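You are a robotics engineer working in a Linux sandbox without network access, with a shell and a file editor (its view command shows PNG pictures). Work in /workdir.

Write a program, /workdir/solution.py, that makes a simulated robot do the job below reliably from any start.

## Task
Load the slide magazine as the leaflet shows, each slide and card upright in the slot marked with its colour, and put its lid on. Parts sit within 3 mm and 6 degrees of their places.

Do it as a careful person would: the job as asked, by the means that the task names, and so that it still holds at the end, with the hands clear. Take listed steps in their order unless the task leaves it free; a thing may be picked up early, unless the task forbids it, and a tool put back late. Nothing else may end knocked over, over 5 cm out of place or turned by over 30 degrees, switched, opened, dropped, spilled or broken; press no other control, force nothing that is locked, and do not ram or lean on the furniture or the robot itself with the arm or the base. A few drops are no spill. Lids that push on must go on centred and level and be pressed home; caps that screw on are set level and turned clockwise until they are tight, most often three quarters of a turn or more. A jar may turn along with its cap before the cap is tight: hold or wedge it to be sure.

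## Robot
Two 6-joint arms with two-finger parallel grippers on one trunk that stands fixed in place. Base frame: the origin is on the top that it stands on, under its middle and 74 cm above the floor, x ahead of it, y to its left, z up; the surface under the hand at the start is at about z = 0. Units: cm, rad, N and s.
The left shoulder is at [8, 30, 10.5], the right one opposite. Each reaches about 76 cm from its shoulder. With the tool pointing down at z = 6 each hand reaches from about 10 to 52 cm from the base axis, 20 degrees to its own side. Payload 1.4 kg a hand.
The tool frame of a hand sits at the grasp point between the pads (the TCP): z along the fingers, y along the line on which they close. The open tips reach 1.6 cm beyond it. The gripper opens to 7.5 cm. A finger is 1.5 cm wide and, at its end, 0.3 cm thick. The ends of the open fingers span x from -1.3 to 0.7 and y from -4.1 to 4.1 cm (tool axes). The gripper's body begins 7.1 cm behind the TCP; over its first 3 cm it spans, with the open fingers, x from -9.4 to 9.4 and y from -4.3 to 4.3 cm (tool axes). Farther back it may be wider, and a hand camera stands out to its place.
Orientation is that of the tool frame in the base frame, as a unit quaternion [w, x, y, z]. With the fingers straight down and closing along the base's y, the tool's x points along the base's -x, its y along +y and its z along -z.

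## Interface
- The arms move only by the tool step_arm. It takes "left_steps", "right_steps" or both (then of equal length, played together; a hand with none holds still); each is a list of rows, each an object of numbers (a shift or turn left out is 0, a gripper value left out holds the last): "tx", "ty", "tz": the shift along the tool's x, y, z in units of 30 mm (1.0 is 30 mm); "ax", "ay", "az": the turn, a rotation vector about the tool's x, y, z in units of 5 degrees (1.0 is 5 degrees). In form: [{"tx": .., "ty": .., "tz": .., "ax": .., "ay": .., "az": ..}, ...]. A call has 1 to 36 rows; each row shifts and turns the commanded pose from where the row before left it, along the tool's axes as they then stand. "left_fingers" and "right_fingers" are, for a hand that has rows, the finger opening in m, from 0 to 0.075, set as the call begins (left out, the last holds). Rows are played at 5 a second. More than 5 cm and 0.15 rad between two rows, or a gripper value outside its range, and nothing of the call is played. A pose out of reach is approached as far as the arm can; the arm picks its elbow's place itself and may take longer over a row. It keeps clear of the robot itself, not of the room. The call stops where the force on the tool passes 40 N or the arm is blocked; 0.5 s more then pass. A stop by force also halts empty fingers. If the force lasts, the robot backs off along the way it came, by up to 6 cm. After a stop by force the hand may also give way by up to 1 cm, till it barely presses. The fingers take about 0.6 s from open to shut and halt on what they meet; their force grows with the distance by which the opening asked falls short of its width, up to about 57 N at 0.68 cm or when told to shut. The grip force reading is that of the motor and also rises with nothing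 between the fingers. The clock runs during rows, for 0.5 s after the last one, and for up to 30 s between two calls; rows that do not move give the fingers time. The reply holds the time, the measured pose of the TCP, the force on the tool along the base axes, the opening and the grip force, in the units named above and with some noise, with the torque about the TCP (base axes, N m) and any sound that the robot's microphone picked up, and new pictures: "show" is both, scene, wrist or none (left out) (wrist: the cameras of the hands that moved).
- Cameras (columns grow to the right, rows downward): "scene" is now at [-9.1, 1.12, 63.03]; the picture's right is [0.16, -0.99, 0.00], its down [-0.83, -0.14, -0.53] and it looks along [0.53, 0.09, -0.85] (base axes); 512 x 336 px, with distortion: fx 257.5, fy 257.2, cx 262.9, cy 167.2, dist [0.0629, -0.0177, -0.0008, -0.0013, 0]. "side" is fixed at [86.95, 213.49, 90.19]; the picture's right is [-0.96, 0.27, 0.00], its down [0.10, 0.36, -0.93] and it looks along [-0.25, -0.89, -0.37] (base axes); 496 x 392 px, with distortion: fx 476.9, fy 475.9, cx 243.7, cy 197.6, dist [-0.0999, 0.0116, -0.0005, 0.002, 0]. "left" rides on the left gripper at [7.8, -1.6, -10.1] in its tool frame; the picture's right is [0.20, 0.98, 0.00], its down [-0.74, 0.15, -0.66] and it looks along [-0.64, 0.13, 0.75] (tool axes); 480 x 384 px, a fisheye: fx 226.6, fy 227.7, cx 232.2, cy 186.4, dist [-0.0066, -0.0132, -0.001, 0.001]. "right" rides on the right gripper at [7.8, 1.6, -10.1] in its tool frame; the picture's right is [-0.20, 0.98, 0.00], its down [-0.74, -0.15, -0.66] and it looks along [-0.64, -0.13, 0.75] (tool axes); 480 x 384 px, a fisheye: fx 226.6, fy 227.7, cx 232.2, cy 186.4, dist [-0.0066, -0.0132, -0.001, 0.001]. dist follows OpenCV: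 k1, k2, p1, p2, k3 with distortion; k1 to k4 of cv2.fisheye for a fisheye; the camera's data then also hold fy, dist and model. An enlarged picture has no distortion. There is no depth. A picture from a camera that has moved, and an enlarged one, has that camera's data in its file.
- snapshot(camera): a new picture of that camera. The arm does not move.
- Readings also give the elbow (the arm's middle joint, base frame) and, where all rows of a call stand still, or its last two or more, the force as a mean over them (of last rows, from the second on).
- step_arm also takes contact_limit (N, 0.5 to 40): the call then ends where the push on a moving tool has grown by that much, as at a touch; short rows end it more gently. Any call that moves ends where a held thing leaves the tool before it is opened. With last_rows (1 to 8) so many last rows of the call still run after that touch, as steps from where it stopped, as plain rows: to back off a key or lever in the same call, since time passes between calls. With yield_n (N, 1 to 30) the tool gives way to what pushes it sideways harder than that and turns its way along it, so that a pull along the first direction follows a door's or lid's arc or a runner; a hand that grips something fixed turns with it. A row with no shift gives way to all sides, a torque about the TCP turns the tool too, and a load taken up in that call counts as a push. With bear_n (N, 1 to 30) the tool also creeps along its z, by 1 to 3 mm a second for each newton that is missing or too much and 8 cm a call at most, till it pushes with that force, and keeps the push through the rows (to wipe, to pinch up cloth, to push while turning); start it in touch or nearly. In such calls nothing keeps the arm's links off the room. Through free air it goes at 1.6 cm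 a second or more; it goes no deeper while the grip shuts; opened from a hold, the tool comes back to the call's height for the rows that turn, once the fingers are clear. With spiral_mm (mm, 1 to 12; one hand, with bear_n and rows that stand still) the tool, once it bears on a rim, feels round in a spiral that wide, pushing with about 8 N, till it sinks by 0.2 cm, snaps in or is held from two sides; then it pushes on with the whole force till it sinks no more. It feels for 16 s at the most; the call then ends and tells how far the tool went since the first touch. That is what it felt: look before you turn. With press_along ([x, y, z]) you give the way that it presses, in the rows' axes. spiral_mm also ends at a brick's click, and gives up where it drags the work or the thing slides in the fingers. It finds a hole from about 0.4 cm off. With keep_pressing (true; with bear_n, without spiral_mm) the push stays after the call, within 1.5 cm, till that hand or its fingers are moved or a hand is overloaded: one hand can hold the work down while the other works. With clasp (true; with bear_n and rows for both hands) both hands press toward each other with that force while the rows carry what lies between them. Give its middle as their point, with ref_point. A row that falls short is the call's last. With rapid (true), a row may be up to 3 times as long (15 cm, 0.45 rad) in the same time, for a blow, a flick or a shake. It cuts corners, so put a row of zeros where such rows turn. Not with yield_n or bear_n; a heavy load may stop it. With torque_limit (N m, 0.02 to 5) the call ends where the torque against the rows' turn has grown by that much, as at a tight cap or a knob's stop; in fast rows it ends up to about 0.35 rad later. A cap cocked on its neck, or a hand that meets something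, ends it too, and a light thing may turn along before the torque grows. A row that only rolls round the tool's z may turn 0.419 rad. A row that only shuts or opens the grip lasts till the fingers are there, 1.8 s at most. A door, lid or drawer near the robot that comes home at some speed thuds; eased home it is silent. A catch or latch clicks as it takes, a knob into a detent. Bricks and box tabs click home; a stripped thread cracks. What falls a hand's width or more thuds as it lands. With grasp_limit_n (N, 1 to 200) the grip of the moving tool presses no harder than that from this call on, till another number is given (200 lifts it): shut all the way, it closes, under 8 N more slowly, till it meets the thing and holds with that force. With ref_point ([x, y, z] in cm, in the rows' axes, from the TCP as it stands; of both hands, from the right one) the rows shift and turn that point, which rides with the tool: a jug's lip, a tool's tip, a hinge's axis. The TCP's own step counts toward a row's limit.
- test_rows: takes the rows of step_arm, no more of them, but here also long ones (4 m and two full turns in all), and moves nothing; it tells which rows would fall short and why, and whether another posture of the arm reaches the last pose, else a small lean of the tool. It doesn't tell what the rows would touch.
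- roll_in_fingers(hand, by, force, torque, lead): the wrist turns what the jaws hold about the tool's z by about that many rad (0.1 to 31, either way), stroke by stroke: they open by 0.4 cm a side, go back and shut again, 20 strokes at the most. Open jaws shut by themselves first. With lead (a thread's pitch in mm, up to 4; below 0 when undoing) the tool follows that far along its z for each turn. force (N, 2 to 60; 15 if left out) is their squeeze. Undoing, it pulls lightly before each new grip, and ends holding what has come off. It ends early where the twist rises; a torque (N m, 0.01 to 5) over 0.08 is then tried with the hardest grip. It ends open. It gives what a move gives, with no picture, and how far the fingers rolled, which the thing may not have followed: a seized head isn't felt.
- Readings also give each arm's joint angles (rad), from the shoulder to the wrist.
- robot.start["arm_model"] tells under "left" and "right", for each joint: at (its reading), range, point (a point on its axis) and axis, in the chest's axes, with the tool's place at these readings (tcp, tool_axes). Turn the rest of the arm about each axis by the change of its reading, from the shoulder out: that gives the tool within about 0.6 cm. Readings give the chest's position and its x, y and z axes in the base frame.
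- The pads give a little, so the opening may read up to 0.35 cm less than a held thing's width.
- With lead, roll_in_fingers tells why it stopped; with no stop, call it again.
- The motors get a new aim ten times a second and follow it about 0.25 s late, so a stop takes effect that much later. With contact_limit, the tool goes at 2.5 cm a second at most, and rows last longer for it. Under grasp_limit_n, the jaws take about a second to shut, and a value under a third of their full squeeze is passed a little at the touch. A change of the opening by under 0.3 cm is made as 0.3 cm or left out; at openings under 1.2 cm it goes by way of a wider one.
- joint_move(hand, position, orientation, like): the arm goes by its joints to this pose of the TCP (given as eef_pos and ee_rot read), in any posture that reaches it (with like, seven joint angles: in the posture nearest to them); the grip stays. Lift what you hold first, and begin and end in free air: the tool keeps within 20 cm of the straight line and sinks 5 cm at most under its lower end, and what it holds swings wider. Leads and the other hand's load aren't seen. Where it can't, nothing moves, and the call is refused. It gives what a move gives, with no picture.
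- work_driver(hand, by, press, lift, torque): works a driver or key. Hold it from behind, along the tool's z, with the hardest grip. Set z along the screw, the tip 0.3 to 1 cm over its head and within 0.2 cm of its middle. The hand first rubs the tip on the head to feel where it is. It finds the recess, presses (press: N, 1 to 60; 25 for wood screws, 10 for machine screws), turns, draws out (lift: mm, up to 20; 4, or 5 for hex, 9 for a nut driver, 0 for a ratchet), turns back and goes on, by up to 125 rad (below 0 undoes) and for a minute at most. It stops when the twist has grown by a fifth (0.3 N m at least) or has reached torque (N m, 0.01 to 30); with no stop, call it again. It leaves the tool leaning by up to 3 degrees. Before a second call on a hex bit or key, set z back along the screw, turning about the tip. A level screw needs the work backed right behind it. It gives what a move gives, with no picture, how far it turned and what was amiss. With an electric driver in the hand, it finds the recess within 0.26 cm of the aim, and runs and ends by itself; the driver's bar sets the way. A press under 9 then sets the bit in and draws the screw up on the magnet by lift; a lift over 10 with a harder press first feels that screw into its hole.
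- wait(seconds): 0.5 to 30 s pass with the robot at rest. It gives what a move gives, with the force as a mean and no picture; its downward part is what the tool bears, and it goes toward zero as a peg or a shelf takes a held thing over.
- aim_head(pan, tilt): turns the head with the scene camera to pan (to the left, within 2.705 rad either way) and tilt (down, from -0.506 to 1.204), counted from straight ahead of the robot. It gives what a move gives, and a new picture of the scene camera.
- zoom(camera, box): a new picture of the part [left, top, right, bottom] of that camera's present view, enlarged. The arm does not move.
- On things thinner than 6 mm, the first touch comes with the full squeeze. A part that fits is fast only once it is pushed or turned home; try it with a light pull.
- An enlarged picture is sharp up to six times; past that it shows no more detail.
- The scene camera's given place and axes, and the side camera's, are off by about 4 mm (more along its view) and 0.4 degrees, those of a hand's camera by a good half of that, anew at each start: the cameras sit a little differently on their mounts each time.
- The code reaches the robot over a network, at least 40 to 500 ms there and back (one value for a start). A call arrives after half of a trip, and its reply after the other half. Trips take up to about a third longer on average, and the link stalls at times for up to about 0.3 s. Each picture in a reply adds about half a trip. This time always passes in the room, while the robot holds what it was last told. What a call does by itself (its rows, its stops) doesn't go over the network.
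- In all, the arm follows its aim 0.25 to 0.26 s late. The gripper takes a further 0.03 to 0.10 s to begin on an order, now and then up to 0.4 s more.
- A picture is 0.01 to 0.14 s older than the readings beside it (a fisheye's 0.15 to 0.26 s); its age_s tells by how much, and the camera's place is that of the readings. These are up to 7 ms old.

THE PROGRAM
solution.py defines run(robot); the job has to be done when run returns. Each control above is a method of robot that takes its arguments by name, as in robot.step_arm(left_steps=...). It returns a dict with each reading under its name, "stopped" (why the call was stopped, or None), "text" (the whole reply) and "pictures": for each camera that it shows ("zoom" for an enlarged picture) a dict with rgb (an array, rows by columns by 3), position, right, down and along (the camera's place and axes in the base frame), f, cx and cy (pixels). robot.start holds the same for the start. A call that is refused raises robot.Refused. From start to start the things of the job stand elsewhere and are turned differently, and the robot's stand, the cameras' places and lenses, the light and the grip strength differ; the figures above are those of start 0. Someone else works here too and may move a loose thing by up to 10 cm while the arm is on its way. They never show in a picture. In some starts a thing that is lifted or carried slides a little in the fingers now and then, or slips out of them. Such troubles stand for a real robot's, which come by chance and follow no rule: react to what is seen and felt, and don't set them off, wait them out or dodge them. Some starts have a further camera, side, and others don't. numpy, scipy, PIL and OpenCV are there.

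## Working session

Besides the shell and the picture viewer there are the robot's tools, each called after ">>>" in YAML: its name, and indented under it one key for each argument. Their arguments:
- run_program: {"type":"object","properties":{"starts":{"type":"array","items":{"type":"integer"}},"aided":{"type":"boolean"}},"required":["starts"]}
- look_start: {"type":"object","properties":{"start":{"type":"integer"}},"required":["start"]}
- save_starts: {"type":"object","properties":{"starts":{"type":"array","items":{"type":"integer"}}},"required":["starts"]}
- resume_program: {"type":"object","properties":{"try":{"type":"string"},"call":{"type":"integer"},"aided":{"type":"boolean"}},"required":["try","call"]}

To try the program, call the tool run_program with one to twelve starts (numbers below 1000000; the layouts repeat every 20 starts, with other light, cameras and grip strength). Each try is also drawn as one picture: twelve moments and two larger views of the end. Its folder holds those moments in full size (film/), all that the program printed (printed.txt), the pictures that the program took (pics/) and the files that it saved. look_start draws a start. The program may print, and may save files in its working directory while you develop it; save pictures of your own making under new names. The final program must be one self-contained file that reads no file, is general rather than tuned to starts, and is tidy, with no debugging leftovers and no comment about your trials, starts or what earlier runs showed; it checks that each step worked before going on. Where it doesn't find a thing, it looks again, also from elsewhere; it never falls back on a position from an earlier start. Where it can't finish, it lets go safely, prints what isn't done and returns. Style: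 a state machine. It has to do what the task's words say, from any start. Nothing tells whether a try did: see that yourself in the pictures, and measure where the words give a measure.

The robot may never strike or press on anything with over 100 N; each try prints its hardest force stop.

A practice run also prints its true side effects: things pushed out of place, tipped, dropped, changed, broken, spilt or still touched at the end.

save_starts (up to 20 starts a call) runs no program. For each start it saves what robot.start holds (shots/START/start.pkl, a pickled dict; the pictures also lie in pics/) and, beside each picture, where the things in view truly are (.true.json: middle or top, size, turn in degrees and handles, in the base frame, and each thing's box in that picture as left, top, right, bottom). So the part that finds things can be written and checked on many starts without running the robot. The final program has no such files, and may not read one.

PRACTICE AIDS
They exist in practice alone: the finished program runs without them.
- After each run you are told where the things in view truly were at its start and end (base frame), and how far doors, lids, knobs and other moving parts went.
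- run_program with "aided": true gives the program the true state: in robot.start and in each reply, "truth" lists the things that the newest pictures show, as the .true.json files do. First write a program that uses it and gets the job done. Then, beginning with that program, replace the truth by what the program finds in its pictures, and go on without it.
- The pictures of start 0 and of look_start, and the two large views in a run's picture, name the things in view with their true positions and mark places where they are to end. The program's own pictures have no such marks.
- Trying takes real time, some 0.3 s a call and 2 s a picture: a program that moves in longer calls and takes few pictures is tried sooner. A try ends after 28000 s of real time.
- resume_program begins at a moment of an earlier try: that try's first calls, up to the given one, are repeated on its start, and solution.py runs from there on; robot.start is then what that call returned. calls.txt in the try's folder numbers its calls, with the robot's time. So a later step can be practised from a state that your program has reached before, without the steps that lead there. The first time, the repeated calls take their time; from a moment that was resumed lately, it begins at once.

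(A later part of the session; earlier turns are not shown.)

View /workdir/v/a.png

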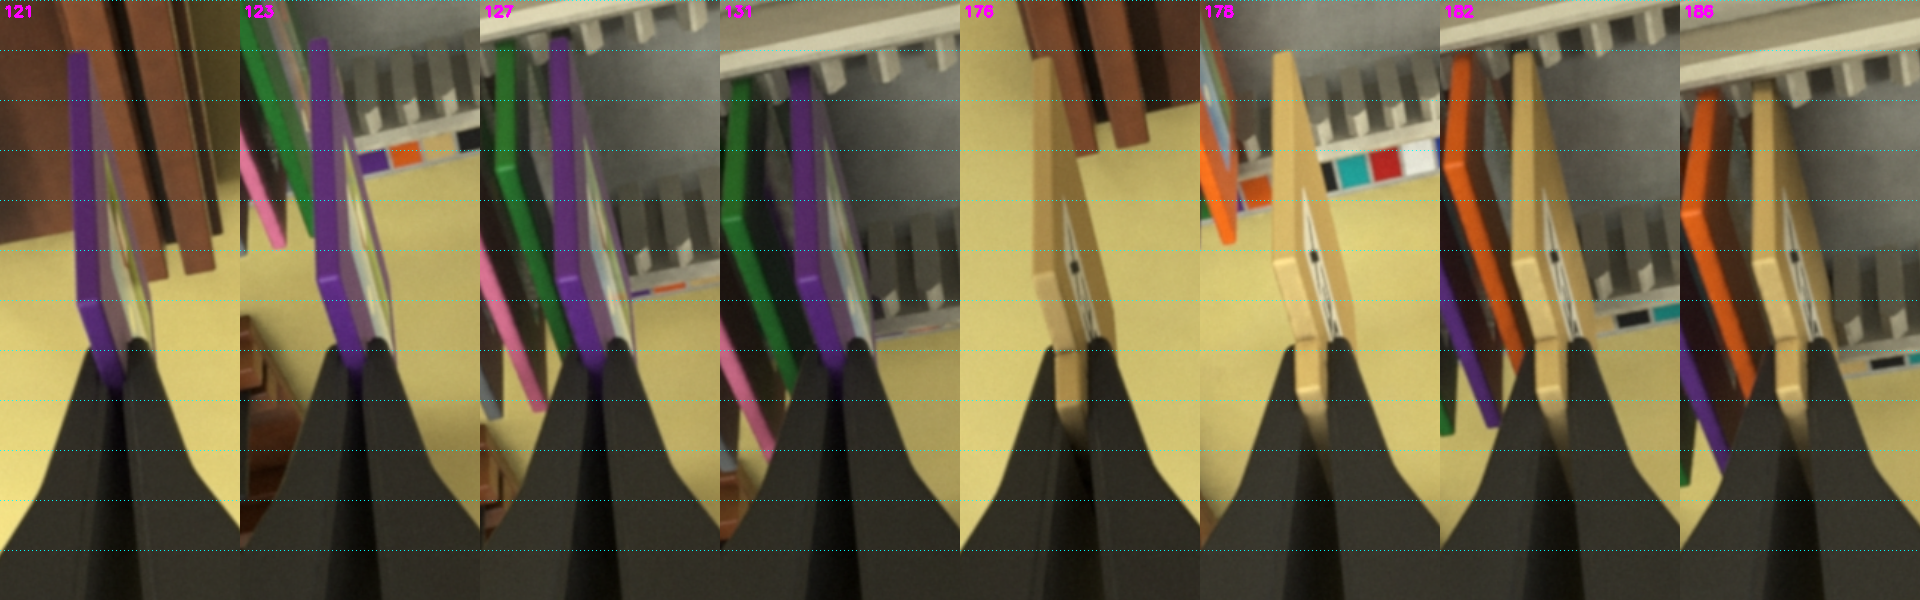

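```bash
cd /workdir/dev; wc -l p*.py; cat p0_head.py p1_geom.py p2_kin.py
```

```text
    6 p0_head.py
  190 p1_geom.py
  106 p2_kin.py
  258 p3_fit.py
  154 p4_kit.py
   76 p5_belief.py
  276 p6_arm.py
  156 p7_cell.py
  181 p8_plan.py
  242 p9_job.py
   24 pl.py
 1669 total
import time

import cv2
import numpy as np
from scipy.optimize import least_squares, linear_sum_assignment
from scipy.spatial.transform import Rotation

# ---------------------------------------------------------------- poses and cameras

UP = np.array([0.0, 0.0, 1.0])


def turn(vector):
    return Rotation.from_rotvec(vector).as_matrix()


def turn_of(R):
    return Rotation.from_matrix(R).as_rotvec()


def pose(R=np.eye(3), p=(0, 0, 0)):
    T = np.eye(4)
    T[:3, :3], T[:3, 3] = R, p
    return T


def shift(x=0.0, y=0.0, z=0.0):
    return pose(p=(x, y, z))


def flat(x, y, yaw, z=0.0):
    return pose(turn([0, 0, yaw]), (x, y, z))


def twist(v):
    return pose(turn(v[3:]), v[:3])


def untwist(T):
    return np.r_[T[:3, 3], turn_of(T[:3, :3])]


def inv(T):
    return pose(T[:3, :3].T, -T[:3, :3].T @ T[:3, 3])


def apply(T, points):
    return np.asarray(points, float) @ T[:3, :3].T + T[:3, 3]


def heading(T):
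    return float(np.arctan2(T[1, 0] - T[0, 1], T[0, 0] + T[1, 1]))


def levelled(T, z=0.0):
    return flat(T[0, 3], T[1, 3], heading(T), z)


def apart(A, B):
    """Distance (cm) and angle (rad) between two poses."""
    return np.linalg.norm(A[:3, 3] - B[:3, 3]), np.linalg.norm(turn_of(A[:3, :3].T @ B[:3, :3]))


def between(A, B, share):
    return A @ twist(share * untwist(inv(A) @ B))


def wrap(angle, period=2 * np.pi):
    return (angle + period / 2) % period - period / 2


def grid(*axes):
    return np.stack(np.meshgrid(*axes, indexing="ij"), -1).reshape(-1, len(axes))


HALF_TURN = flat(0, 0, np.pi)


class Picture:
    """A picture with its lens; T is the camera's pose as the robot reads it."""

    def __init__(self, data):
        self.rgb = np.asarray(data["rgb"])
        self.height, self.width = self.rgb.shape[:2]
        axes = np.c_[data["right"], data["down"], data["along"]]
        self.T = pose(Rotation.from_matrix(axes).as_matrix(), data["position"])
        self.f = np.array([data["f"], data.get("fy", data["f"])], float)
        self.c = np.array([data["cx"], data["cy"]], float)
        self.model, self.k = data.get("model"), data.get("dist")
        self.blurs = {}

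    def pixels(self, X):
        """Pixels of points that are given in the camera's frame."""
        xy, z = X[..., :2], X[..., 2:]
        if self.model == "fisheye":
            r = np.maximum(np.linalg.norm(xy, axis=-1, keepdims=True), 1e-9)
            t = np.arctan2(r, z)
            xy = xy / r * t * (1 + sum(k * t ** (2 * i + 2) for i, k in enumerate(self.k)))
        else:
            xy = xy / np.maximum(z, 1e-3)
            if self.model == "radial":
                r2 = np.minimum((xy ** 2).sum(-1, keepdims=True), 2.5)
                xy = xy * (1 + self.k[0] * r2 + self.k[1] * r2 ** 2)
        return xy * self.f + self.c

    def project(self, points):
        return self.pixels(apply(inv(self.T), points))

    def rays(self, uv):
        """Directions, in the camera's frame, through these pixels."""
        want = (np.asarray(uv, float) - self.c) / self.f
        xy = want.copy()
        for _ in range(8):
            r2 = (xy ** 2).sum(-1, keepdims=True)
            xy = want / (1 + self.k[0] * r2 + self.k[1] * r2 ** 2) if self.model else want
        if self.model == "fisheye":
            t = np.maximum(np.linalg.norm(xy, axis=-1, keepdims=True), 1e-9)
            return np.concatenate([xy / t * np.sin(t), np.cos(t)], -1)
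        return np.concatenate([xy, np.ones_like(xy[..., :1])], -1)

    def on_level(self, uv, z):
        """Where the rays through these pixels meet the level z."""
        d = self.rays(uv) @ self.T[:3, :3].T
        return self.T[:3, 3] + d * ((z - self.T[2, 3]) / np.minimum(d[..., 2:], -1e-3))

    def frame(self, X, margin=0.02):
        """The box whose enlargement shows these points, which are given in the camera's frame."""
        slopes, size = np.clip(X[:, :2] / np.maximum(X[:, 2:], 1), -1.6, 1.6), [self.width, self.height] * 2
        want = np.r_[slopes.min(0) - margin, slopes.max(0) + margin]
        aim = want.copy()
        for _ in range(8):
            x, y = (aim[:2] + aim[2:]) / 2
            sides = self.pixels(np.array([[aim[0], y, 1], [x, aim[1], 1], [aim[2], y, 1], [x, aim[3], 1]]))
            box = np.clip(sides[range(4), [0, 1, 0, 1]], [0, 0, 24, 24], np.subtract(size, [24, 24, 0, 0]))
            got = self.rays(grid(box[::2], box[1::2]))
            got = got[:, :2] / np.maximum(got[:, 2:], 0.2)
            aim += 0.6 * (want - np.r_[got.min(0), got.max(0)])
        box[2:] = np.maximum(box[2:], box[:2] + 24)
        return [int(v) for v in box.round()]

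    def inside(self, uv, margin=1.0):
        return ((uv >= margin) & (uv <= np.array([self.width, self.height]) - 1 - margin)).all(-1)

    def cast(self):
        """The light's colour and strength, going by the yellow table top."""
        rgb = self.rgb[::6, ::6].reshape(-1, 3) / 255
        top = (rgb[:, 1] > 0.75 * rgb[:, 0]) & (rgb[:, 2] < 0.8 * rgb[:, 1]) & (rgb[:, 1] > 0.4)
        return np.median(rgb[top], axis=0) / TOP if top.sum() > 50 else np.ones(3)

    def sample(self, uv, blur=0.7):
        """Colours (0..1) at these pixels."""
        if blur not in self.blurs:
            self.blurs[blur] = cv2.GaussianBlur(self.rgb.astype(np.float32) / 255, (0, 0), blur)
        count = uv.size // 2
        at = np.zeros((count // 1024 + 1, 1024, 2), np.float32)
        at.reshape(-1, 2)[:count] = np.clip(uv.reshape(-1, 2), -9, 9999)
        out = cv2.remap(self.blurs[blur], at, None, cv2.INTER_LINEAR, borderMode=cv2.BORDER_REPLICATE)
        return out.reshape(-1, 3)[:count].reshape(uv.shape[:-1] + (3,))


class Box:
    """A box about the origin of T, with half sizes, and its colour where that is known."""

    def __init__(self, T, half, colour=None):
        self.T, self.half, self.colour = T, np.asarray(half, float), colour

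    @classmethod
    def spanning(cls, low, high, colour=None):
        low, high = np.array(low, float), np.array(high, float)
        return cls(shift(*(low + high) / 2), np.abs(high - low) / 2, colour)

    def at(self, T):
        return Box(T @ self.T, self.half, self.colour)

    def grown(self, by):
        return Box(self.T, self.half + by, self.colour)

    def corners(self):
        return apply(self.T, grid([-1, 1], [-1, 1], [-1, 1]) * self.half)

    def distance(self, points):
        d = np.abs((points - self.T[:3, 3]) @ self.T[:3, :3]) - self.half
        return np.linalg.norm(np.maximum(d, 0), axis=-1) + np.minimum(d.max(-1), 0)

    def depth(self, points):
        """Where the rays from the origin through these points enter the box, as shares of the way to them."""
        eye, d = inv(self.T)[:3, 3], points @ self.T[:3, :3]
        d = np.where(np.abs(d) < 1e-9, 1e-9, d)
        t0, t1 = (-self.half - eye) / d, (self.half - eye) / d
        enter, leave = np.minimum(t0, t1).max(-1), np.maximum(t0, t1).min(-1)
        return np.where((leave > enter) & (enter > 0), enter, np.inf)


def seen(points, boxes):
    """Whether points can be seen from the origin, past these boxes."""
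    return np.all([np.ones(len(points), bool)] + [box.depth(points) > 1 for box in boxes], axis=0)

# ---------------------------------------------------------------- the arms' geometry

JOINTS = [0, 1, 3, 4, 5, 6]
TIP = 1.6


def about(axis, angle):
    """A stack of rotations about one coordinate axis."""
    R = np.zeros(np.shape(angle) + (3, 3))
    i, j = (axis + 1) % 3, (axis + 2) % 3
    R[..., axis, axis] = 1
    R[..., i, i] = R[..., j, j] = np.cos(angle)
    R[..., j, i] = np.sin(angle)
    R[..., i, j] = -R[..., j, i]
    return R


class Chain:
    """Closed-form kinematics of one arm, and the balls that stand for its bulk."""

    def __init__(self, start, hand):
        model = start["arm_model"][hand]
        chest = np.array(start["chest position"], float)
        q, points = np.array(model["at"])[JOINTS], np.array(model["point"])[JOINTS] + chest
        self.limits = np.array(model["range"])[JOINTS]
        self.side = float(np.sign(model["axis"][0][2]))
        self.foot = np.array([points[0, 0], points[0, 1], 0.0])
        shoulder, elbow, wrist, bend = (points[1:5] - self.foot) @ about(2, self.side * q[0])
        self.shoulder = shoulder * [1, 0, 1]
        self.upper, self.fore = np.linalg.norm(elbow - shoulder), np.linalg.norm(wrist - elbow)
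        self.kink = np.arctan2(*(wrist - elbow)[::2]) - q[1] - q[2]
        self.neck = (bend - wrist) @ about(1, q[1:4].sum())[:, 2]
        self.tool = np.zeros(3)
        T = self.forward(q)
        self.tool = (np.array(model["tcp"]) + chest - T[:3, 3]) @ T[:3, :3]
        camera = Picture(start["pictures"][hand]).T
        self.camera = inv(self.forward(q)) @ camera

    def frames(self, q):
        """Positions and axes of the upper arm, forearm, wrist and tool."""
        q = np.asarray(q, float)
        swing = about(2, self.side * q[..., 0])
        p1, R1 = self.foot + swing @ self.shoulder, swing @ about(1, q[..., 1])
        p2, R2 = p1 + self.upper * R1[..., 2], R1 @ about(1, q[..., 2] + self.kink)
        p3, R3 = p2 + self.fore * R2[..., 2], R2 @ about(1, q[..., 3] - self.kink)
        R4 = R3 @ about(0, self.side * (q[..., 4] - np.pi / 2)) @ about(2, self.side * q[..., 5])
        return (p1, R1), (p2, R2), (p3, R3), (p3 + self.neck * R3[..., 2] + R4 @ self.tool, R4)

    def forward(self, q):
        p, R = self.frames(q)[3]
        T = np.zeros(p.shape[:-1] + (4, 4))
        T[..., :3, :3], T[..., :3, 3], T[..., 3, 3] = R, p, 1
        return T

    def jacobian(self, q):
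        """Shift and turn of the TCP along the base axes, for each joint."""
        (p1, R1), (p2, _), (p3, R3), (p, R) = self.frames(q)
        bend = p3 + self.neck * R3[:, 2]
        axes = np.array([self.side * UP, R1[:, 1], R1[:, 1], R1[:, 1], self.side * R3[:, 0], self.side * R[:, 2]])
        return np.vstack([np.cross(axes, p - np.array([self.foot, p1, p2, p3, bend, bend])).T, axes.T])

    def inverse(self, T):
        """Joint angles for these poses, and the room (rad) to the nearest limit; below 0 is out of reach."""
        R = T[..., :3, :3]
        bend = T[..., :3, 3] - R @ self.tool - self.foot
        yaw = np.arctan2(bend[..., 1], bend[..., 0])
        local = about(2, -yaw) @ R
        pitch = np.arctan2(local[..., 0, 2], local[..., 2, 2]) % (2 * np.pi)
        lean = -np.arcsin(np.clip(local[..., 1, 2], -1, 1))
        rest = about(0, -lean) @ about(1, -pitch) @ local
        out = np.hypot(bend[..., 0], bend[..., 1]) - self.neck * np.sin(pitch) - self.shoulder[0]
        up = bend[..., 2] - self.neck * np.cos(pitch) - self.shoulder[2]
        cos = (out ** 2 + up ** 2 - self.upper ** 2 - self.fore ** 2) / (2 * self.upper * self.fore)
        fold = np.arccos(np.clip(cos, -1, 1))
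        lift = np.arctan2(out, up) - np.arctan2(self.fore * np.sin(fold), self.upper + self.fore * np.cos(fold))
        q = np.stack([self.side * yaw, lift, fold - self.kink, pitch - lift - fold + self.kink,
                      np.pi / 2 + self.side * lean, self.side * np.arctan2(rest[..., 1, 0], rest[..., 0, 0])], -1)
        return q, np.where(cos > 1, -0.3 - (cos - 1), self.room(q))

    def room(self, q):
        room = np.minimum(q - self.limits[:, 0], self.limits[:, 1] - q).min(-1)
        out = (self.shoulder[0] + self.upper * np.sin(q[..., 1]) + self.fore * np.sin(q[..., 1] + q[..., 2] + self.kink)
               + self.neck * np.sin(q[..., 1:4].sum(-1)))
        return np.minimum(np.minimum(room, q[..., 2] + self.kink - 0.3), (out - 6) / 25)

    def hand_balls(self, opening):
        """Balls (x, y, z, radius) that fill the hand, in the tool frame."""
        balls = [(-4.45, 0, z, 3.1) for z in (-16.5, -14, -11.5)]
        balls += [(x, y, -8.7, 1.8) for x in (-7.6, -4.3, -0.8) for y in (-2.8, 0, 2.8)]
        lens = self.camera[:3, 3]
        balls += [(*lens, 2.2), (*(lens + [-3.5, 0, -0.8]), 1.0), (*(lens + [-6, 0, -1.3]), 1.0)]
        for z, back, radius in ((1.2, -0.3, 0.4), (0.3, -0.9, 0.45), (-0.8, -1.6, 0.55), (-2.2, -2.6, 0.75),
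                                (-4.0, -4.2, 1.0), (-6.2, -8.2, 1.15)):
            for x in np.linspace(back, 0.1, 2 + int(-back / 2)):
                balls += [(x, s * (opening / 2 + radius - 0.2), z, radius) for s in (-1, 1)]
        return np.array(balls)

    def balls(self, q, hand):
        """Centres and radii of the whole arm's balls; those of the links come first."""
        links = ([(0, 0, z, 4.2) for z in (4, 9, 14, 19)] + [(0, 0, self.upper, 5.0)],
                 [(-4.5, 0, 4, 4.8), (-3.5, 0, 9, 4.0), (-2.3, 0, 14.5, 3.8), (-1, 0, 20, 3.8)],
                 [(0, 0, 0, 4.6), (-3.5, 0, 4, 3.4), (-3.5, 0, self.neck, 3.6), (0, 0, self.neck, 3.6)], hand)
        centres = [p[..., None, :] + np.asarray(b)[:, :3] @ np.swapaxes(R, -1, -2)
                   for (p, R), b in zip(self.frames(q), links)]
        return np.concatenate(centres, -2), np.concatenate([np.asarray(b)[:, 3] for b in links])
```

```bash
cd /workdir/dev; cat p3_fit.py p4_kit.py
```

```text
# ---------------------------------------------------------------- fitting a shape to a picture

class Shape:
    """What a thing looks like: short pieces of its edges, spots of known colour, and its solid boxes."""

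    def __init__(self, boxes=(), ground=None):
        self.edges, self.spots, self.boxes, self.ground = np.zeros((0, 13)), np.zeros((0, 6)), list(boxes), ground

    def line(self, a, b, weight=1.0, piece=0.7, across=(0, 0, 0), step=(0, 0, 0)):
        """An edge; step is the change of colour when it is crossed along across, where that is known."""
        a, b = np.array(a, float), np.array(b, float)
        n = max(1, round(np.linalg.norm(b - a) / piece))
        rows = [np.r_[a + (b - a) * (i + 0.5) / n, (b - a) * 0.4 / n, across, step, weight] for i in range(n)]
        self.edges = np.vstack([self.edges, rows])

    def outline(self, box, weight=1.0, piece=0.7, axes=(0, 1, 2)):
        corners = box.corners()
        for axis in axes:
            bit = 4 >> axis
            for i in range(8):
                if not i & bit:
                    self.line(corners[i], corners[i | bit], weight, piece)

    def sticker(self, x0, x1, y0, y1, z, step):
        """The rim of a flat coloured patch that faces up."""
        for a, b, across in (((x0, y0), (x1, y0), (0, 1)), ((x0, y1), (x1, y1), (0, -1)),
                             ((x0, y0), (x0, y1), (1, 0)), ((x1, y0), (x1, y1), (-1, 0))):
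            self.line((*a, z), (*b, z), min(1.0, 2 * np.linalg.norm(step)), 0.75, (*across, 0), step)

    def paint(self, points, colour):
        points = np.atleast_2d(points)
        self.spots = np.vstack([self.spots, np.c_[points, np.tile(colour, (len(points), 1))]])

    def corners(self):
        return np.vstack([box.corners() for box in self.boxes])

    def filling(self):
        """Small balls (x, y, z, radius) over the first box."""
        box = self.boxes[0]
        points = grid(*[np.linspace(-h, h, 1 + int(np.ceil(h))) if h > 0.5 else [0] for h in box.half])
        return np.c_[apply(box.T, points), np.full(len(points), 0.2)]

    def add(self, other, T):
        """Takes in the edges and boxes of another shape."""
        edges = other.edges.copy()
        edges[:, :3] = apply(T, edges[:, :3])
        edges[:, 3:6], edges[:, 6:9] = edges[:, 3:6] @ T[:3, :3].T, edges[:, 6:9] @ T[:3, :3].T
        self.edges = np.vstack([self.edges, edges])
        self.boxes += [box.at(T) for box in other.boxes]


class Match:
    """A shape's pose T in the camera's frame, with the share of its edges that were seen there."""

    def __init__(self, T, score=0.0, colour=0.0, information=None, pull=None):
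        self.T, self.score, self.colour, self.information, self.pull = T, score, colour, information, pull
        self.merit = score + colour if score else -1.0


class Fitter:
    """Finds a shape in a picture, near the pose T (camera's frame); other boxes, in that frame, hide parts of it."""

    def __init__(self, picture, shape, T, hiding=()):
        self.picture, self.shape, self.T, self.hiding = picture, shape, T, list(hiding)
        self.edges = shape.edges if shape.ground is None else self.shaded()

    def shaded(self):
        """The edges, each with the step between the colours of the boxes, or the ground, on its two sides."""
        e, R, boxes = self.shape.edges.copy(), self.T[:3, :3], self.shape.boxes
        X = apply(self.T, e[:, :3])
        across = np.cross(X, e[:, 3:6] @ R.T)
        across /= np.linalg.norm(across, axis=1, keepdims=True) + 1e-9
        colours = np.array([box.colour for box in boxes] + [self.shape.ground])
        before, after = (colours[np.argmin([box.at(self.T).depth(X + side * across) for box in boxes]
                                           + [np.full(len(X), 9.0)], axis=0)] for side in (-0.06, 0.06))
        size = np.linalg.norm(after - before, axis=1)
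        e[:, 6:9], e[:, 9:12] = across @ R, (after - before) * (size[:, None] > 0.35)
        e[:, 12] *= np.where(size > 0, 1.5, 0.4)
        return e

    def visible(self, T, points):
        X = apply(T, points)
        boxes = [box.at(T).grown(-0.02) for box in self.shape.boxes] + self.hiding
        return (X[:, 2] > 1) & self.picture.inside(self.picture.pixels(X), 3) & seen(X, boxes)

    def moves(self, T, points):
        """Pixels of the points, and how they move with a small twist of the shape."""
        uv = self.picture.pixels(apply(T, points))
        steps = np.eye(6) * 1e-3
        return uv, np.stack([self.picture.pixels(apply(T @ twist(s), points)) - uv for s in steps], -1) * 1e3

    def pieces(self, T):
        """The edges in view, their pixel spans and their pixel normals."""
        e = self.edges
        e = e[self.visible(T, np.vstack([e[:, :3] + e[:, 3:6], e[:, :3] - e[:, 3:6]])).reshape(2, -1).all(0)]
        uv = self.picture.pixels(apply(T, e[:, :3]))
        span = self.picture.pixels(apply(T, e[:, :3] + e[:, 3:6])) - uv
        length = np.linalg.norm(span, axis=1, keepdims=True)
        normal = span[:, ::-1] * [1, -1] / np.maximum(length, 1e-6)
        across = self.picture.pixels(apply(T, e[:, :3] + 0.01 * e[:, 6:9])) - uv
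        normal *= np.where((across * normal).sum(1, keepdims=True) < 0, -1, 1)
        X, along = apply(T, e[:, :3]), e[:, 3:6] @ T[:3, :3].T
        facing = np.linalg.norm(np.cross(X, along), axis=1) / np.linalg.norm(X, axis=1) / np.linalg.norm(along, axis=1)
        e[:, 12] *= np.minimum(1, 1.5 * facing)
        keep = length[:, 0] > 0.2
        return e[keep], span[keep], normal[keep]

    @staticmethod
    def strength(change, step):
        """How much a change of colour over a pixel is like the edge's own, from 0 to 1."""
        size = np.linalg.norm(step, axis=-1)
        g = np.where(size > 0, np.maximum((change * step).sum(-1), 0) / (size + 1e-9), np.linalg.norm(change, axis=-1))
        return g ** 2 / (g ** 2 + (0.028 + 0.025 * size) ** 2), g

    def landings(self, T, twists, points):
        """The pixels of the points for each twist of the shape."""
        X = points @ np.swapaxes(T[:3, :3] @ turn(twists[:, 3:]), 1, 2) + apply(T, twists[:, :3])[:, None]
        return self.picture.pixels(X)

    def likeness(self, T, twists, spots, blur):
        """For each twist of the shape, how well the spots' colours agree with the picture."""
        if len(spots) < 6:
            return np.zeros(len(twists))
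        want, at = hue_space(spots[:, 3:]), self.landings(T, twists, spots[:, :3])
        if not np.ptp(want, axis=0).any():
            return -unevenness(hue_space(self.picture.sample(at, 1.0)), want[0])
        got = hue_space(self.picture.sample(at, blur))
        want, got = want - want.mean(0), got - got.mean(1, keepdims=True)
        return (got * want).sum((1, 2)) / np.sqrt(((got ** 2).sum((1, 2)) + 1e-3) * (want ** 2).sum() + 1e-9)

    def spots(self, T):
        return self.shape.spots[self.visible(T, self.shape.spots[:, :3])]

    def search(self, spread, keep, tries):
        """The best few poses within the spread (a covariance of twists), looked for from coarse to fine."""
        random = np.random.default_rng(0)
        values, axes = np.linalg.eigh(spread)
        root = axes * np.sqrt(np.maximum(values, 0))
        (e, _, normal), spots = self.pieces(self.T), self.spots(self.T)
        if len(e) < 6:
            return []

        def merit(units, blur):
            at = self.landings(self.T, units @ root.T, e[:, :3])
            change = self.picture.sample(at + normal * blur, blur) - self.picture.sample(at - normal * blur, blur)
            return (self.strength(change * 0.3, e[:, 9:12])[0] @ e[:, 12] / e[:, 12].sum()
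                    + self.likeness(self.T, units @ root.T, spots, blur) - 0.004 * (units ** 2).sum(1))

        J = self.moves(self.T, e[:, :3])[1].reshape(-1, 6) @ root
        gains, ways = np.linalg.eigh(J.T @ J / len(e))
        gains, blurs = np.sqrt(np.maximum(gains, 1e-9)), [1.0, 1.0, 1.5]
        while np.maximum(1, 3 * gains / blurs[-1]).prod() > tries:
            blurs.append(1.5 * blurs[-1])
        units = random.normal(size=(tries, 6)) * 1.4
        scores, found = np.concatenate([merit(part, blurs[-1]) for part in np.array_split(units, 8)]), []
        for _ in range(3 * keep):
            best = units[np.argmax(scores)]
            scores[np.linalg.norm((units - best) @ ways * gains, axis=1) < 3 * blurs[-1]] = -9
            for blur in [blurs[-1]] + blurs[::-1]:
                near = best + random.normal(size=(90, 6)) * np.minimum(1.2 * blur / gains, 0.5) @ ways.T
                near[0] = best
                values = merit(near, blur)
                best = near[np.argmax(values)]
            found.append((values.max(), self.T @ twist(root @ best)))
        return [T for _, T in sorted(found, key=lambda pair: -pair[0])[:keep]]

    def offsets(self, T, window):
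        """For each edge in view: the offset (px) to the likeliest edge of the picture, its strength and its lever."""
        e, span, normal = self.pieces(T)
        uv, J = self.moves(T, e[:, :3])
        d = np.arange(-2.5 * window - 1.5, 2.5 * window + 1.6, 0.5)
        at = (uv[:, None, None] + d[:, None, None] * normal[:, None, None]
              + np.linspace(-1, 1, 7)[:, None] * span[:, None, None])
        profile = self.picture.sample(at).mean(2)
        power, g = self.strength(profile[:, 2:] - profile[:, :-2], e[:, None, 9:12])
        d = d[2:-2]
        low, mid, high = g[:, :-2], g[:, 1:-1], g[:, 2:]
        merit = np.where((mid >= low) & (mid > high), power[:, 1:-1] * np.exp(-0.5 * (d / window) ** 2), 0)
        rows, best = np.arange(len(e)), merit.argmax(1)
        fine = 0.25 * (high - low)[rows, best] / np.maximum((2 * mid - low - high)[rows, best], 1e-6)
        power = np.where(merit[rows, best] > 0, power[rows, best + 1], 0)
        return d[best] + np.clip(fine, -0.25, 0.25), power, e[:, 12], np.einsum("ni,nij->nj", normal, J)

    def refine(self, T, spread, windows=(4, 3, 2, 1.5, 1.2, 1, 1)):
        """Draws the edges onto those of the picture, from T on."""
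        prior = np.linalg.inv(spread + np.eye(6) * 1e-9)
        for window in windows:
            if len(self.pieces(T)[0]) < 6:
                return Match(T)
            d, power, weight, J = self.offsets(T, window)
            away = untwist(inv(self.T) @ T)
            step = np.zeros(6)
            for _ in range(4):
                w = weight * power / (1 + ((d - J @ step) / (0.6 * window)) ** 2) ** 2
                information = J.T @ (J * w[:, None])
                step = np.linalg.solve(information + prior, J.T @ (w * d) - prior @ away)
            T = T @ twist(step)
        score = (weight * power * np.exp(-0.5 * (d - J @ step) ** 2)).sum() / weight.sum()
        colour = self.likeness(T, np.zeros((1, 6)), self.spots(self.T), 0.7)[0]
        return Match(T, score, colour, information, J.T @ (w * (d - J @ step)))

    def find(self, spread, keep=3, tries=2400):
        matches = [self.refine(T, spread) for T in [self.T] + self.search(spread, keep, tries)]
        return max(matches, key=lambda m: m.merit)


def sweep(picture, eye, shape, keep, margin=2.5):
    """The likeliest few places of a shape on the whole table, by its colours and those of the bare top round it."""
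    (x, y), t = np.abs(shape.boxes[0].corners()).max(0)[:2] + margin, np.linspace(-1, 1, 7)
    spots = shape.spots[::1 + len(shape.spots) // 90]
    if margin:
        ring = np.vstack([grid(x * t, [-y, y], [0]), grid([-x, x], y * t, [0])])
        spots = np.vstack([spots, np.c_[ring, np.tile(TOP, (len(ring), 1))]])
    xs, ys, pad = np.arange(-35.0, 121), np.arange(-100.0, 101), 30
    levels = {z: hue_space(picture.sample(picture.pixels(apply(inv(eye), grid(xs, ys, [z]))), 1.0))
              .reshape(len(xs), len(ys), 3) for z in set(spots[:, 2])}
    want = hue_space(spots[:, 3:]).astype(np.float32)
    want -= want.mean(0)
    yaws, scores = np.arange(48) * np.pi / 24, []
    for yaw in yaws:
        cells = apply(flat(pad, pad, yaw), spots[:, :3]).round().astype(int)
        got = np.stack([levels[z][i:i - 2 * pad, j:j - 2 * pad] for (i, j, _), z in zip(cells, spots[:, 2])])
        got -= got.mean(0)
        power = (want ** 2).sum()
        scores.append(np.einsum("nxyc,nc->xy", got, want) / np.sqrt(power * (np.einsum("nxyc,nxyc->xy", got, got) + 0.3 * power)))
    scores, places, found = np.ravel(scores), grid(yaws, xs[pad:-pad], ys[pad:-pad]), []
    for _ in range(keep):
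        yaw, x, y = places[scores.argmax()]
        found.append(flat(x, y, yaw))
        scores[(np.hypot(*(places[:, 1:] - (x, y)).T) < 8) & (np.abs(wrap(places[:, 0] - yaw, np.pi)) < 0.6)] = -1
    return found


def hue_space(rgb):
    """Colours in terms that count hue for more than brightness."""
    return rgb @ np.array([[0.35, 1.0, 0.6], [0.35, -1.0, 0.6], [0.35, 0.0, -1.2]], np.float32)


def unevenness(got, want):
    """For each row of colours, how far it is from an even shade of the wanted one, from 0 to 1."""
    middle = np.median(got, axis=1)
    size = np.linalg.norm(middle, axis=1) + 1e-3
    uneven = ((got - middle[:, None]) ** 2).sum(-1) / (0.2 * size[:, None] + 0.04) ** 2
    unlike = (np.linalg.norm(np.cross(middle, want), axis=1) / size / np.linalg.norm(want) / 0.4) ** 2
    return 0.7 * (uneven / (1 + uneven)).mean(1) + 0.3 * unlike / (1 + unlike)


def spread_of(cm, degrees):
    """A covariance of twists from the standard deviations along and about the axes."""
    return np.diag(np.r_[np.broadcast_to(cm, 3), np.radians(np.broadcast_to(degrees, 3))] ** 2)


def carried(spread, T):
    """The spread of twists in one frame, as twists of the frame that lies at T in it."""
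    R, (x, y, z) = T[:3, :3], T[:3, 3]
    A = np.block([[R.T, R.T @ np.array([[0, z, -y], [-z, 0, x], [y, -x, 0]])], [np.zeros((3, 3)), R.T]])
    return A @ spread @ A.T

# ---------------------------------------------------------------- the kit

ORDER = ("brown", "grey", "pink", "green", "purple", "orange", "card",
         "black", "teal", "red", "white", "blue", "yellow", "card")
PALETTE = {name: np.array(rgb) / 255 for name, rgb in {
    "brown": (112, 62, 42), "grey": (140, 140, 140), "pink": (232, 125, 165), "green": (50, 135, 50),
    "purple": (110, 55, 145), "orange": (245, 120, 35), "card": (228, 195, 125), "black": (52, 52, 50),
    "teal": (40, 170, 155), "red": (205, 45, 42), "white": (235, 232, 222), "blue": (50, 75, 175),
    "yellow": (240, 205, 35)}.items()}
PLATE, WALL, LABEL = np.array([0.76, 0.74, 0.69]), np.array([0.62, 0.59, 0.5]), np.array([0.82, 0.2, 0.19])
WOOD, TOP, TINT = np.array([0.42, 0.22, 0.13]), np.array([0.85, 0.78, 0.42]), np.array([0.62, 0.65, 0.52])
PAPER, BLACK = np.array([0.88, 0.85, 0.75]), np.array([0.13, 0.13, 0.13])

DECK, FLOOR, LEDGE, RIM = 1.5, 1.6, 2.6, 3.81
SLIDE = np.array([2.5, 0.15, 2.5])
GROOVES = ((-3.3, 0.8), (3.3, 2.0))
SEATS = [shift(x, y, z + SLIDE[2]) for (y, z), xs in zip(GROOVES, ((-12, -4, 4, 12), (-8, 0, 8))) for x in xs]
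LID_BODY, LID_BAR = Box.spanning((-3.3, -6.35, 0), (3.3, 6.35, 5.6)), Box.spanning((-0.58, -2.4, 5.6), (0.58, 2.4, 7.16))
LID_SEAT = shift(0, 0.8, LEDGE)


def slot(k):
    """Where the middle of a slide is, in the magazine's frame, when it stands in slot k."""
    return shift(0, 5.99 - 0.8 * k, FLOOR + SLIDE[2])


def magazine_shape():
    """x runs along the slots, y from the label to the far end."""
    s = Shape([Box.spanning((-5.4, -8.25, 0), (5.4, 8.25, DECK)), Box.spanning((-3.38, -5.62, 0), (3.38, 7.18, LEDGE - 0.15)),
               Box.spanning((-2.95, -5.19, 0), (2.95, 6.77, 3.3)),
               *[Box.spanning((side * 2.72, -5.19, 0), (side * 2.78, 6.77, RIM)) for side in (-1, 1)]])
    s.sticker(-2.99, 2.99, -7.91, -6.0, DECK, LABEL - PLATE)
    s.paint(grid(np.linspace(-2.7, 2.7, 7), [-7.7, -6.25], [DECK]), LABEL)
    s.paint(grid([-4.8, -3.8, 3.8, 4.8], [-7.5, -6.5, -5.5, 7.0, 7.7], [DECK]), PLATE)
    s.paint(grid([-2.4, 0, 2.4], np.linspace(-4, 6, 5), [3.5]), WALL)
    for side in (-1, 1):
        for k, name in enumerate(ORDER):
            y = slot(k)[1, 3]
            s.sticker(*sorted((side * 3.57, side * 5.08)), y - 0.35, y + 0.35, DECK, PALETTE[name] - PLATE)
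            s.paint(grid(side * np.array([3.95, 4.4, 4.85]), [y], [DECK]), PALETTE[name])
            if k:
                crest = (side * 2.03, y + 0.4, 3.63)
                s.line(crest, (side * 2.6, *crest[1:]), 0.4)
                for flank in (y + 0.18, y + 0.62):
                    s.line((crest[0], flank, 3.3), (side * 2.6, flank, 3.3), 0.3)
                    s.line((crest[0], flank, 3.3), crest, 0.3)
        for x, z in ((3.38, LEDGE - 0.15), (2.95, 3.55), (2.75, RIM)):
            s.line((side * x, -5, z), (side * x, 6.6, z), 0.5)
    for y in (-5.62, 7.18):
        s.line((-3.2, y, LEDGE - 0.15), (3.2, y, LEDGE - 0.15), 0.3)
    return s


def rack_shape():
    """x runs along the two grooves; the one at +y is a step higher."""
    s = Shape([Box.spanning((-15, -4.5, 0), (15, 4.5, 0.8), WOOD), Box.spanning((-15, 2.13, 0.8), (15, 4.5, 2.0), WOOD),
               *[Box.spanning((-15, y + side * 0.21, z), (15, y + side * 0.96, z + 1.2), WOOD)
                 for y, z in GROOVES for side in (-1, 1)]], TOP)
    for box in s.boxes:
        s.outline(box, 0.7, 1.5, axes=[0])
        s.outline(box, 1.0, 0.8, axes=[1, 2])
    along = np.linspace(-14, 14, 15)
    for y, z in ((-3.9, 2.0), (-1.2, 0.8), (1.0, 0.8), (2.7, 3.2), (3.9, 3.2)):
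        s.paint(grid(along, [y], [z]), WOOD)
    s.paint(grid(along, [-5.6, 5.6], [0]), TOP)
    s.paint(grid([-16.5, 16.5], [-3, 0, 3], [0]), TOP)
    return s


def slide_shape(name):
    """x runs along the top edge and y through the faces."""
    colour = PALETTE.get(name, WOOD + 0.1)
    tab = [Box.spanning((-1.25, -0.15, 2.5), (1.25, 0.15, 3.4), colour)] * (name == "card")
    s = Shape([Box(np.eye(4), SLIDE, colour)] + tab)
    for box in s.boxes:
        trimmed = box.grown(-0.012)
        s.outline(trimmed, 0.5, 0.6, axes=[0, 2])
        s.outline(trimmed, 2.0, axes=[1])
    s.paint(grid([-2.5, 2.5], [0], np.linspace(-2.35, 2.35, 20)), colour)
    return s


def loaded(rack, slides):
    """The shape of a rack with slides in it; each is a name and a pose."""
    s = Shape(rack.boxes, TOP)
    s.edges, s.spots = rack.edges, rack.spots
    for name, T in slides:
        s.add(slide_shape(name), T)
        if name in PALETTE:
            frame = np.vstack([grid([-2.1, 2.1], [-0.15, 0.15], [0, 1, 2]), grid([-1, 0, 1], [-0.15, 0.15], [2]),
                               grid([-2.5, 2.5], [0], [0, 1, 2]), grid([-2, -1.5, 1.5, 2], [0], [2.5])])
            s.paint(apply(T, frame), 0.85 * PALETTE[name])
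    return s


def lid_shape():
    s = Shape([LID_BODY, LID_BAR])
    for box in s.boxes:
        s.outline(box)
    s.paint(grid([-2.6, 2.6], np.linspace(-5.5, 5.5, 6), [5.6]), TINT)
    s.paint(grid([-1, 1], [-5.5, -4.5, 4.5, 5.5], [5.6]), TINT)
    s.paint(grid([0], np.linspace(-1.9, 1.9, 8), [7.16]), BLACK)
    return s


def leaflet_shape():
    """The board leans back along y from its foot on the x axis; a plate and a prop stand behind it."""
    board, wide, high = pose(turn([1.05, 0, 0]), (0, 0, 0.2)), 19.5, 30.4
    s = Shape([Box(board @ shift(0, high / 2, -1.55), (wide, high / 2, 1.5)),
               Box.spanning((-wide, 4, 0), (wide, 19, 6)), Box.spanning((-wide, 10, 0), (wide, 19, 16))])
    s.outline(Box(board @ shift(0, high / 2), (wide, high / 2, 0)), 0.5, 2.0, axes=[0, 1])
    drawings = np.vstack([grid([-0.74, -0.23, 0.26, 0.75], [0.44, 0.73], [0]), grid([-0.12, 0.6], [0.15], [0])])
    blanks = np.vstack([grid([-0.45, 0.05, 0.53], [0.52, 0.8], [0]), grid([-0.45, 0.3, 0.85], [0.08, 0.2], [0]),
                        grid([0.3, 0.6, 0.9], [0.95], [0])])
    for places, colour in ((drawings, PAPER * 0.6), (blanks, PAPER)):
        for aside in (-0.7, 0.7):
            s.paint(apply(board, places * [wide, high, 0] + [aside, 0, 0]), colour)
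    s.paint(grid(np.linspace(-wide, wide, 9), [-2.0], [0]), TOP)
    s.paint(grid([-wide - 2.5, wide + 2.5], [0, 2, 4], [0]), TOP)
    return s


def fingers_shape(opening):
    """The fingers' outline as the hand's camera sees it when they are wide open, in the tool frame."""
    s, darker = Shape(), np.full(3, -0.2)
    for side in (-1, 1):
        heel, toe, nail, waist, root, back = [(x, side * (opening / 2 + y), z) for x, y, z in (
            (-0.57, 0, 1.44), (0.73, 0, 1.44), (0.73, 0.26, 1.44), (0.75, 0.72, -1.26), (0.95, 1.43, -3.5), (-4.49, 0, -4))]
        s.line(toe, heel, 1, 0.4, (0, 0, -1), darker)
        s.line(heel, back, 1, 0.5, (1, 0, 0), darker)
        s.line(toe, nail, 2, 0.4, (0, 0, -1), darker)
        s.line(nail, waist, 1, 0.4, (0, -side, 0), darker)
        s.line(waist, root, 1, 0.5, (0, -side, 0), darker)
    return s


def colour_misfits(picture, T, hiding):
    """How unlike each colour of the palette the frame of a slide is, whose pose T is in the camera's frame."""
    face = 0.15 * np.sign(inv(T)[1, 3])
    rim = np.vstack([grid([-2.2, -1.9, -1.6, 1.6, 1.9, 2.2], [0], [2.5]),
                     grid(np.linspace(-2.2, 2.2, 9), [face], [2.1]), grid([-2.2, 2.2], [face], [-0.5, 0.3, 1.1])])
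    top = np.arange(len(rim)) < 6
    X = apply(T, rim)
    good = seen(X, hiding) & picture.inside(picture.pixels(X))
    good &= top | (abs(inv(T)[1, 3]) > 0.15 * np.linalg.norm(T[:3, 3]))
    if good.sum() < 3:
        return np.zeros(len(PALETTE))
    got = picture.sample(picture.pixels(X[good]), 0.5)[:, None, None]
    gains = np.exp(np.linspace(-0.7, 0.4, 12))[:, None]
    want = np.minimum(gains[..., None] * np.array(list(PALETTE.values())) * picture.cast(), 1)
    usual = np.where(top[good], 0.0, -0.15)[:, None, None]
    misfit = np.linalg.norm(hue_space(got - want), axis=-1) + 0.3 * np.abs(np.log(gains) - usual)
    return np.median(misfit.min(1), axis=0)
```

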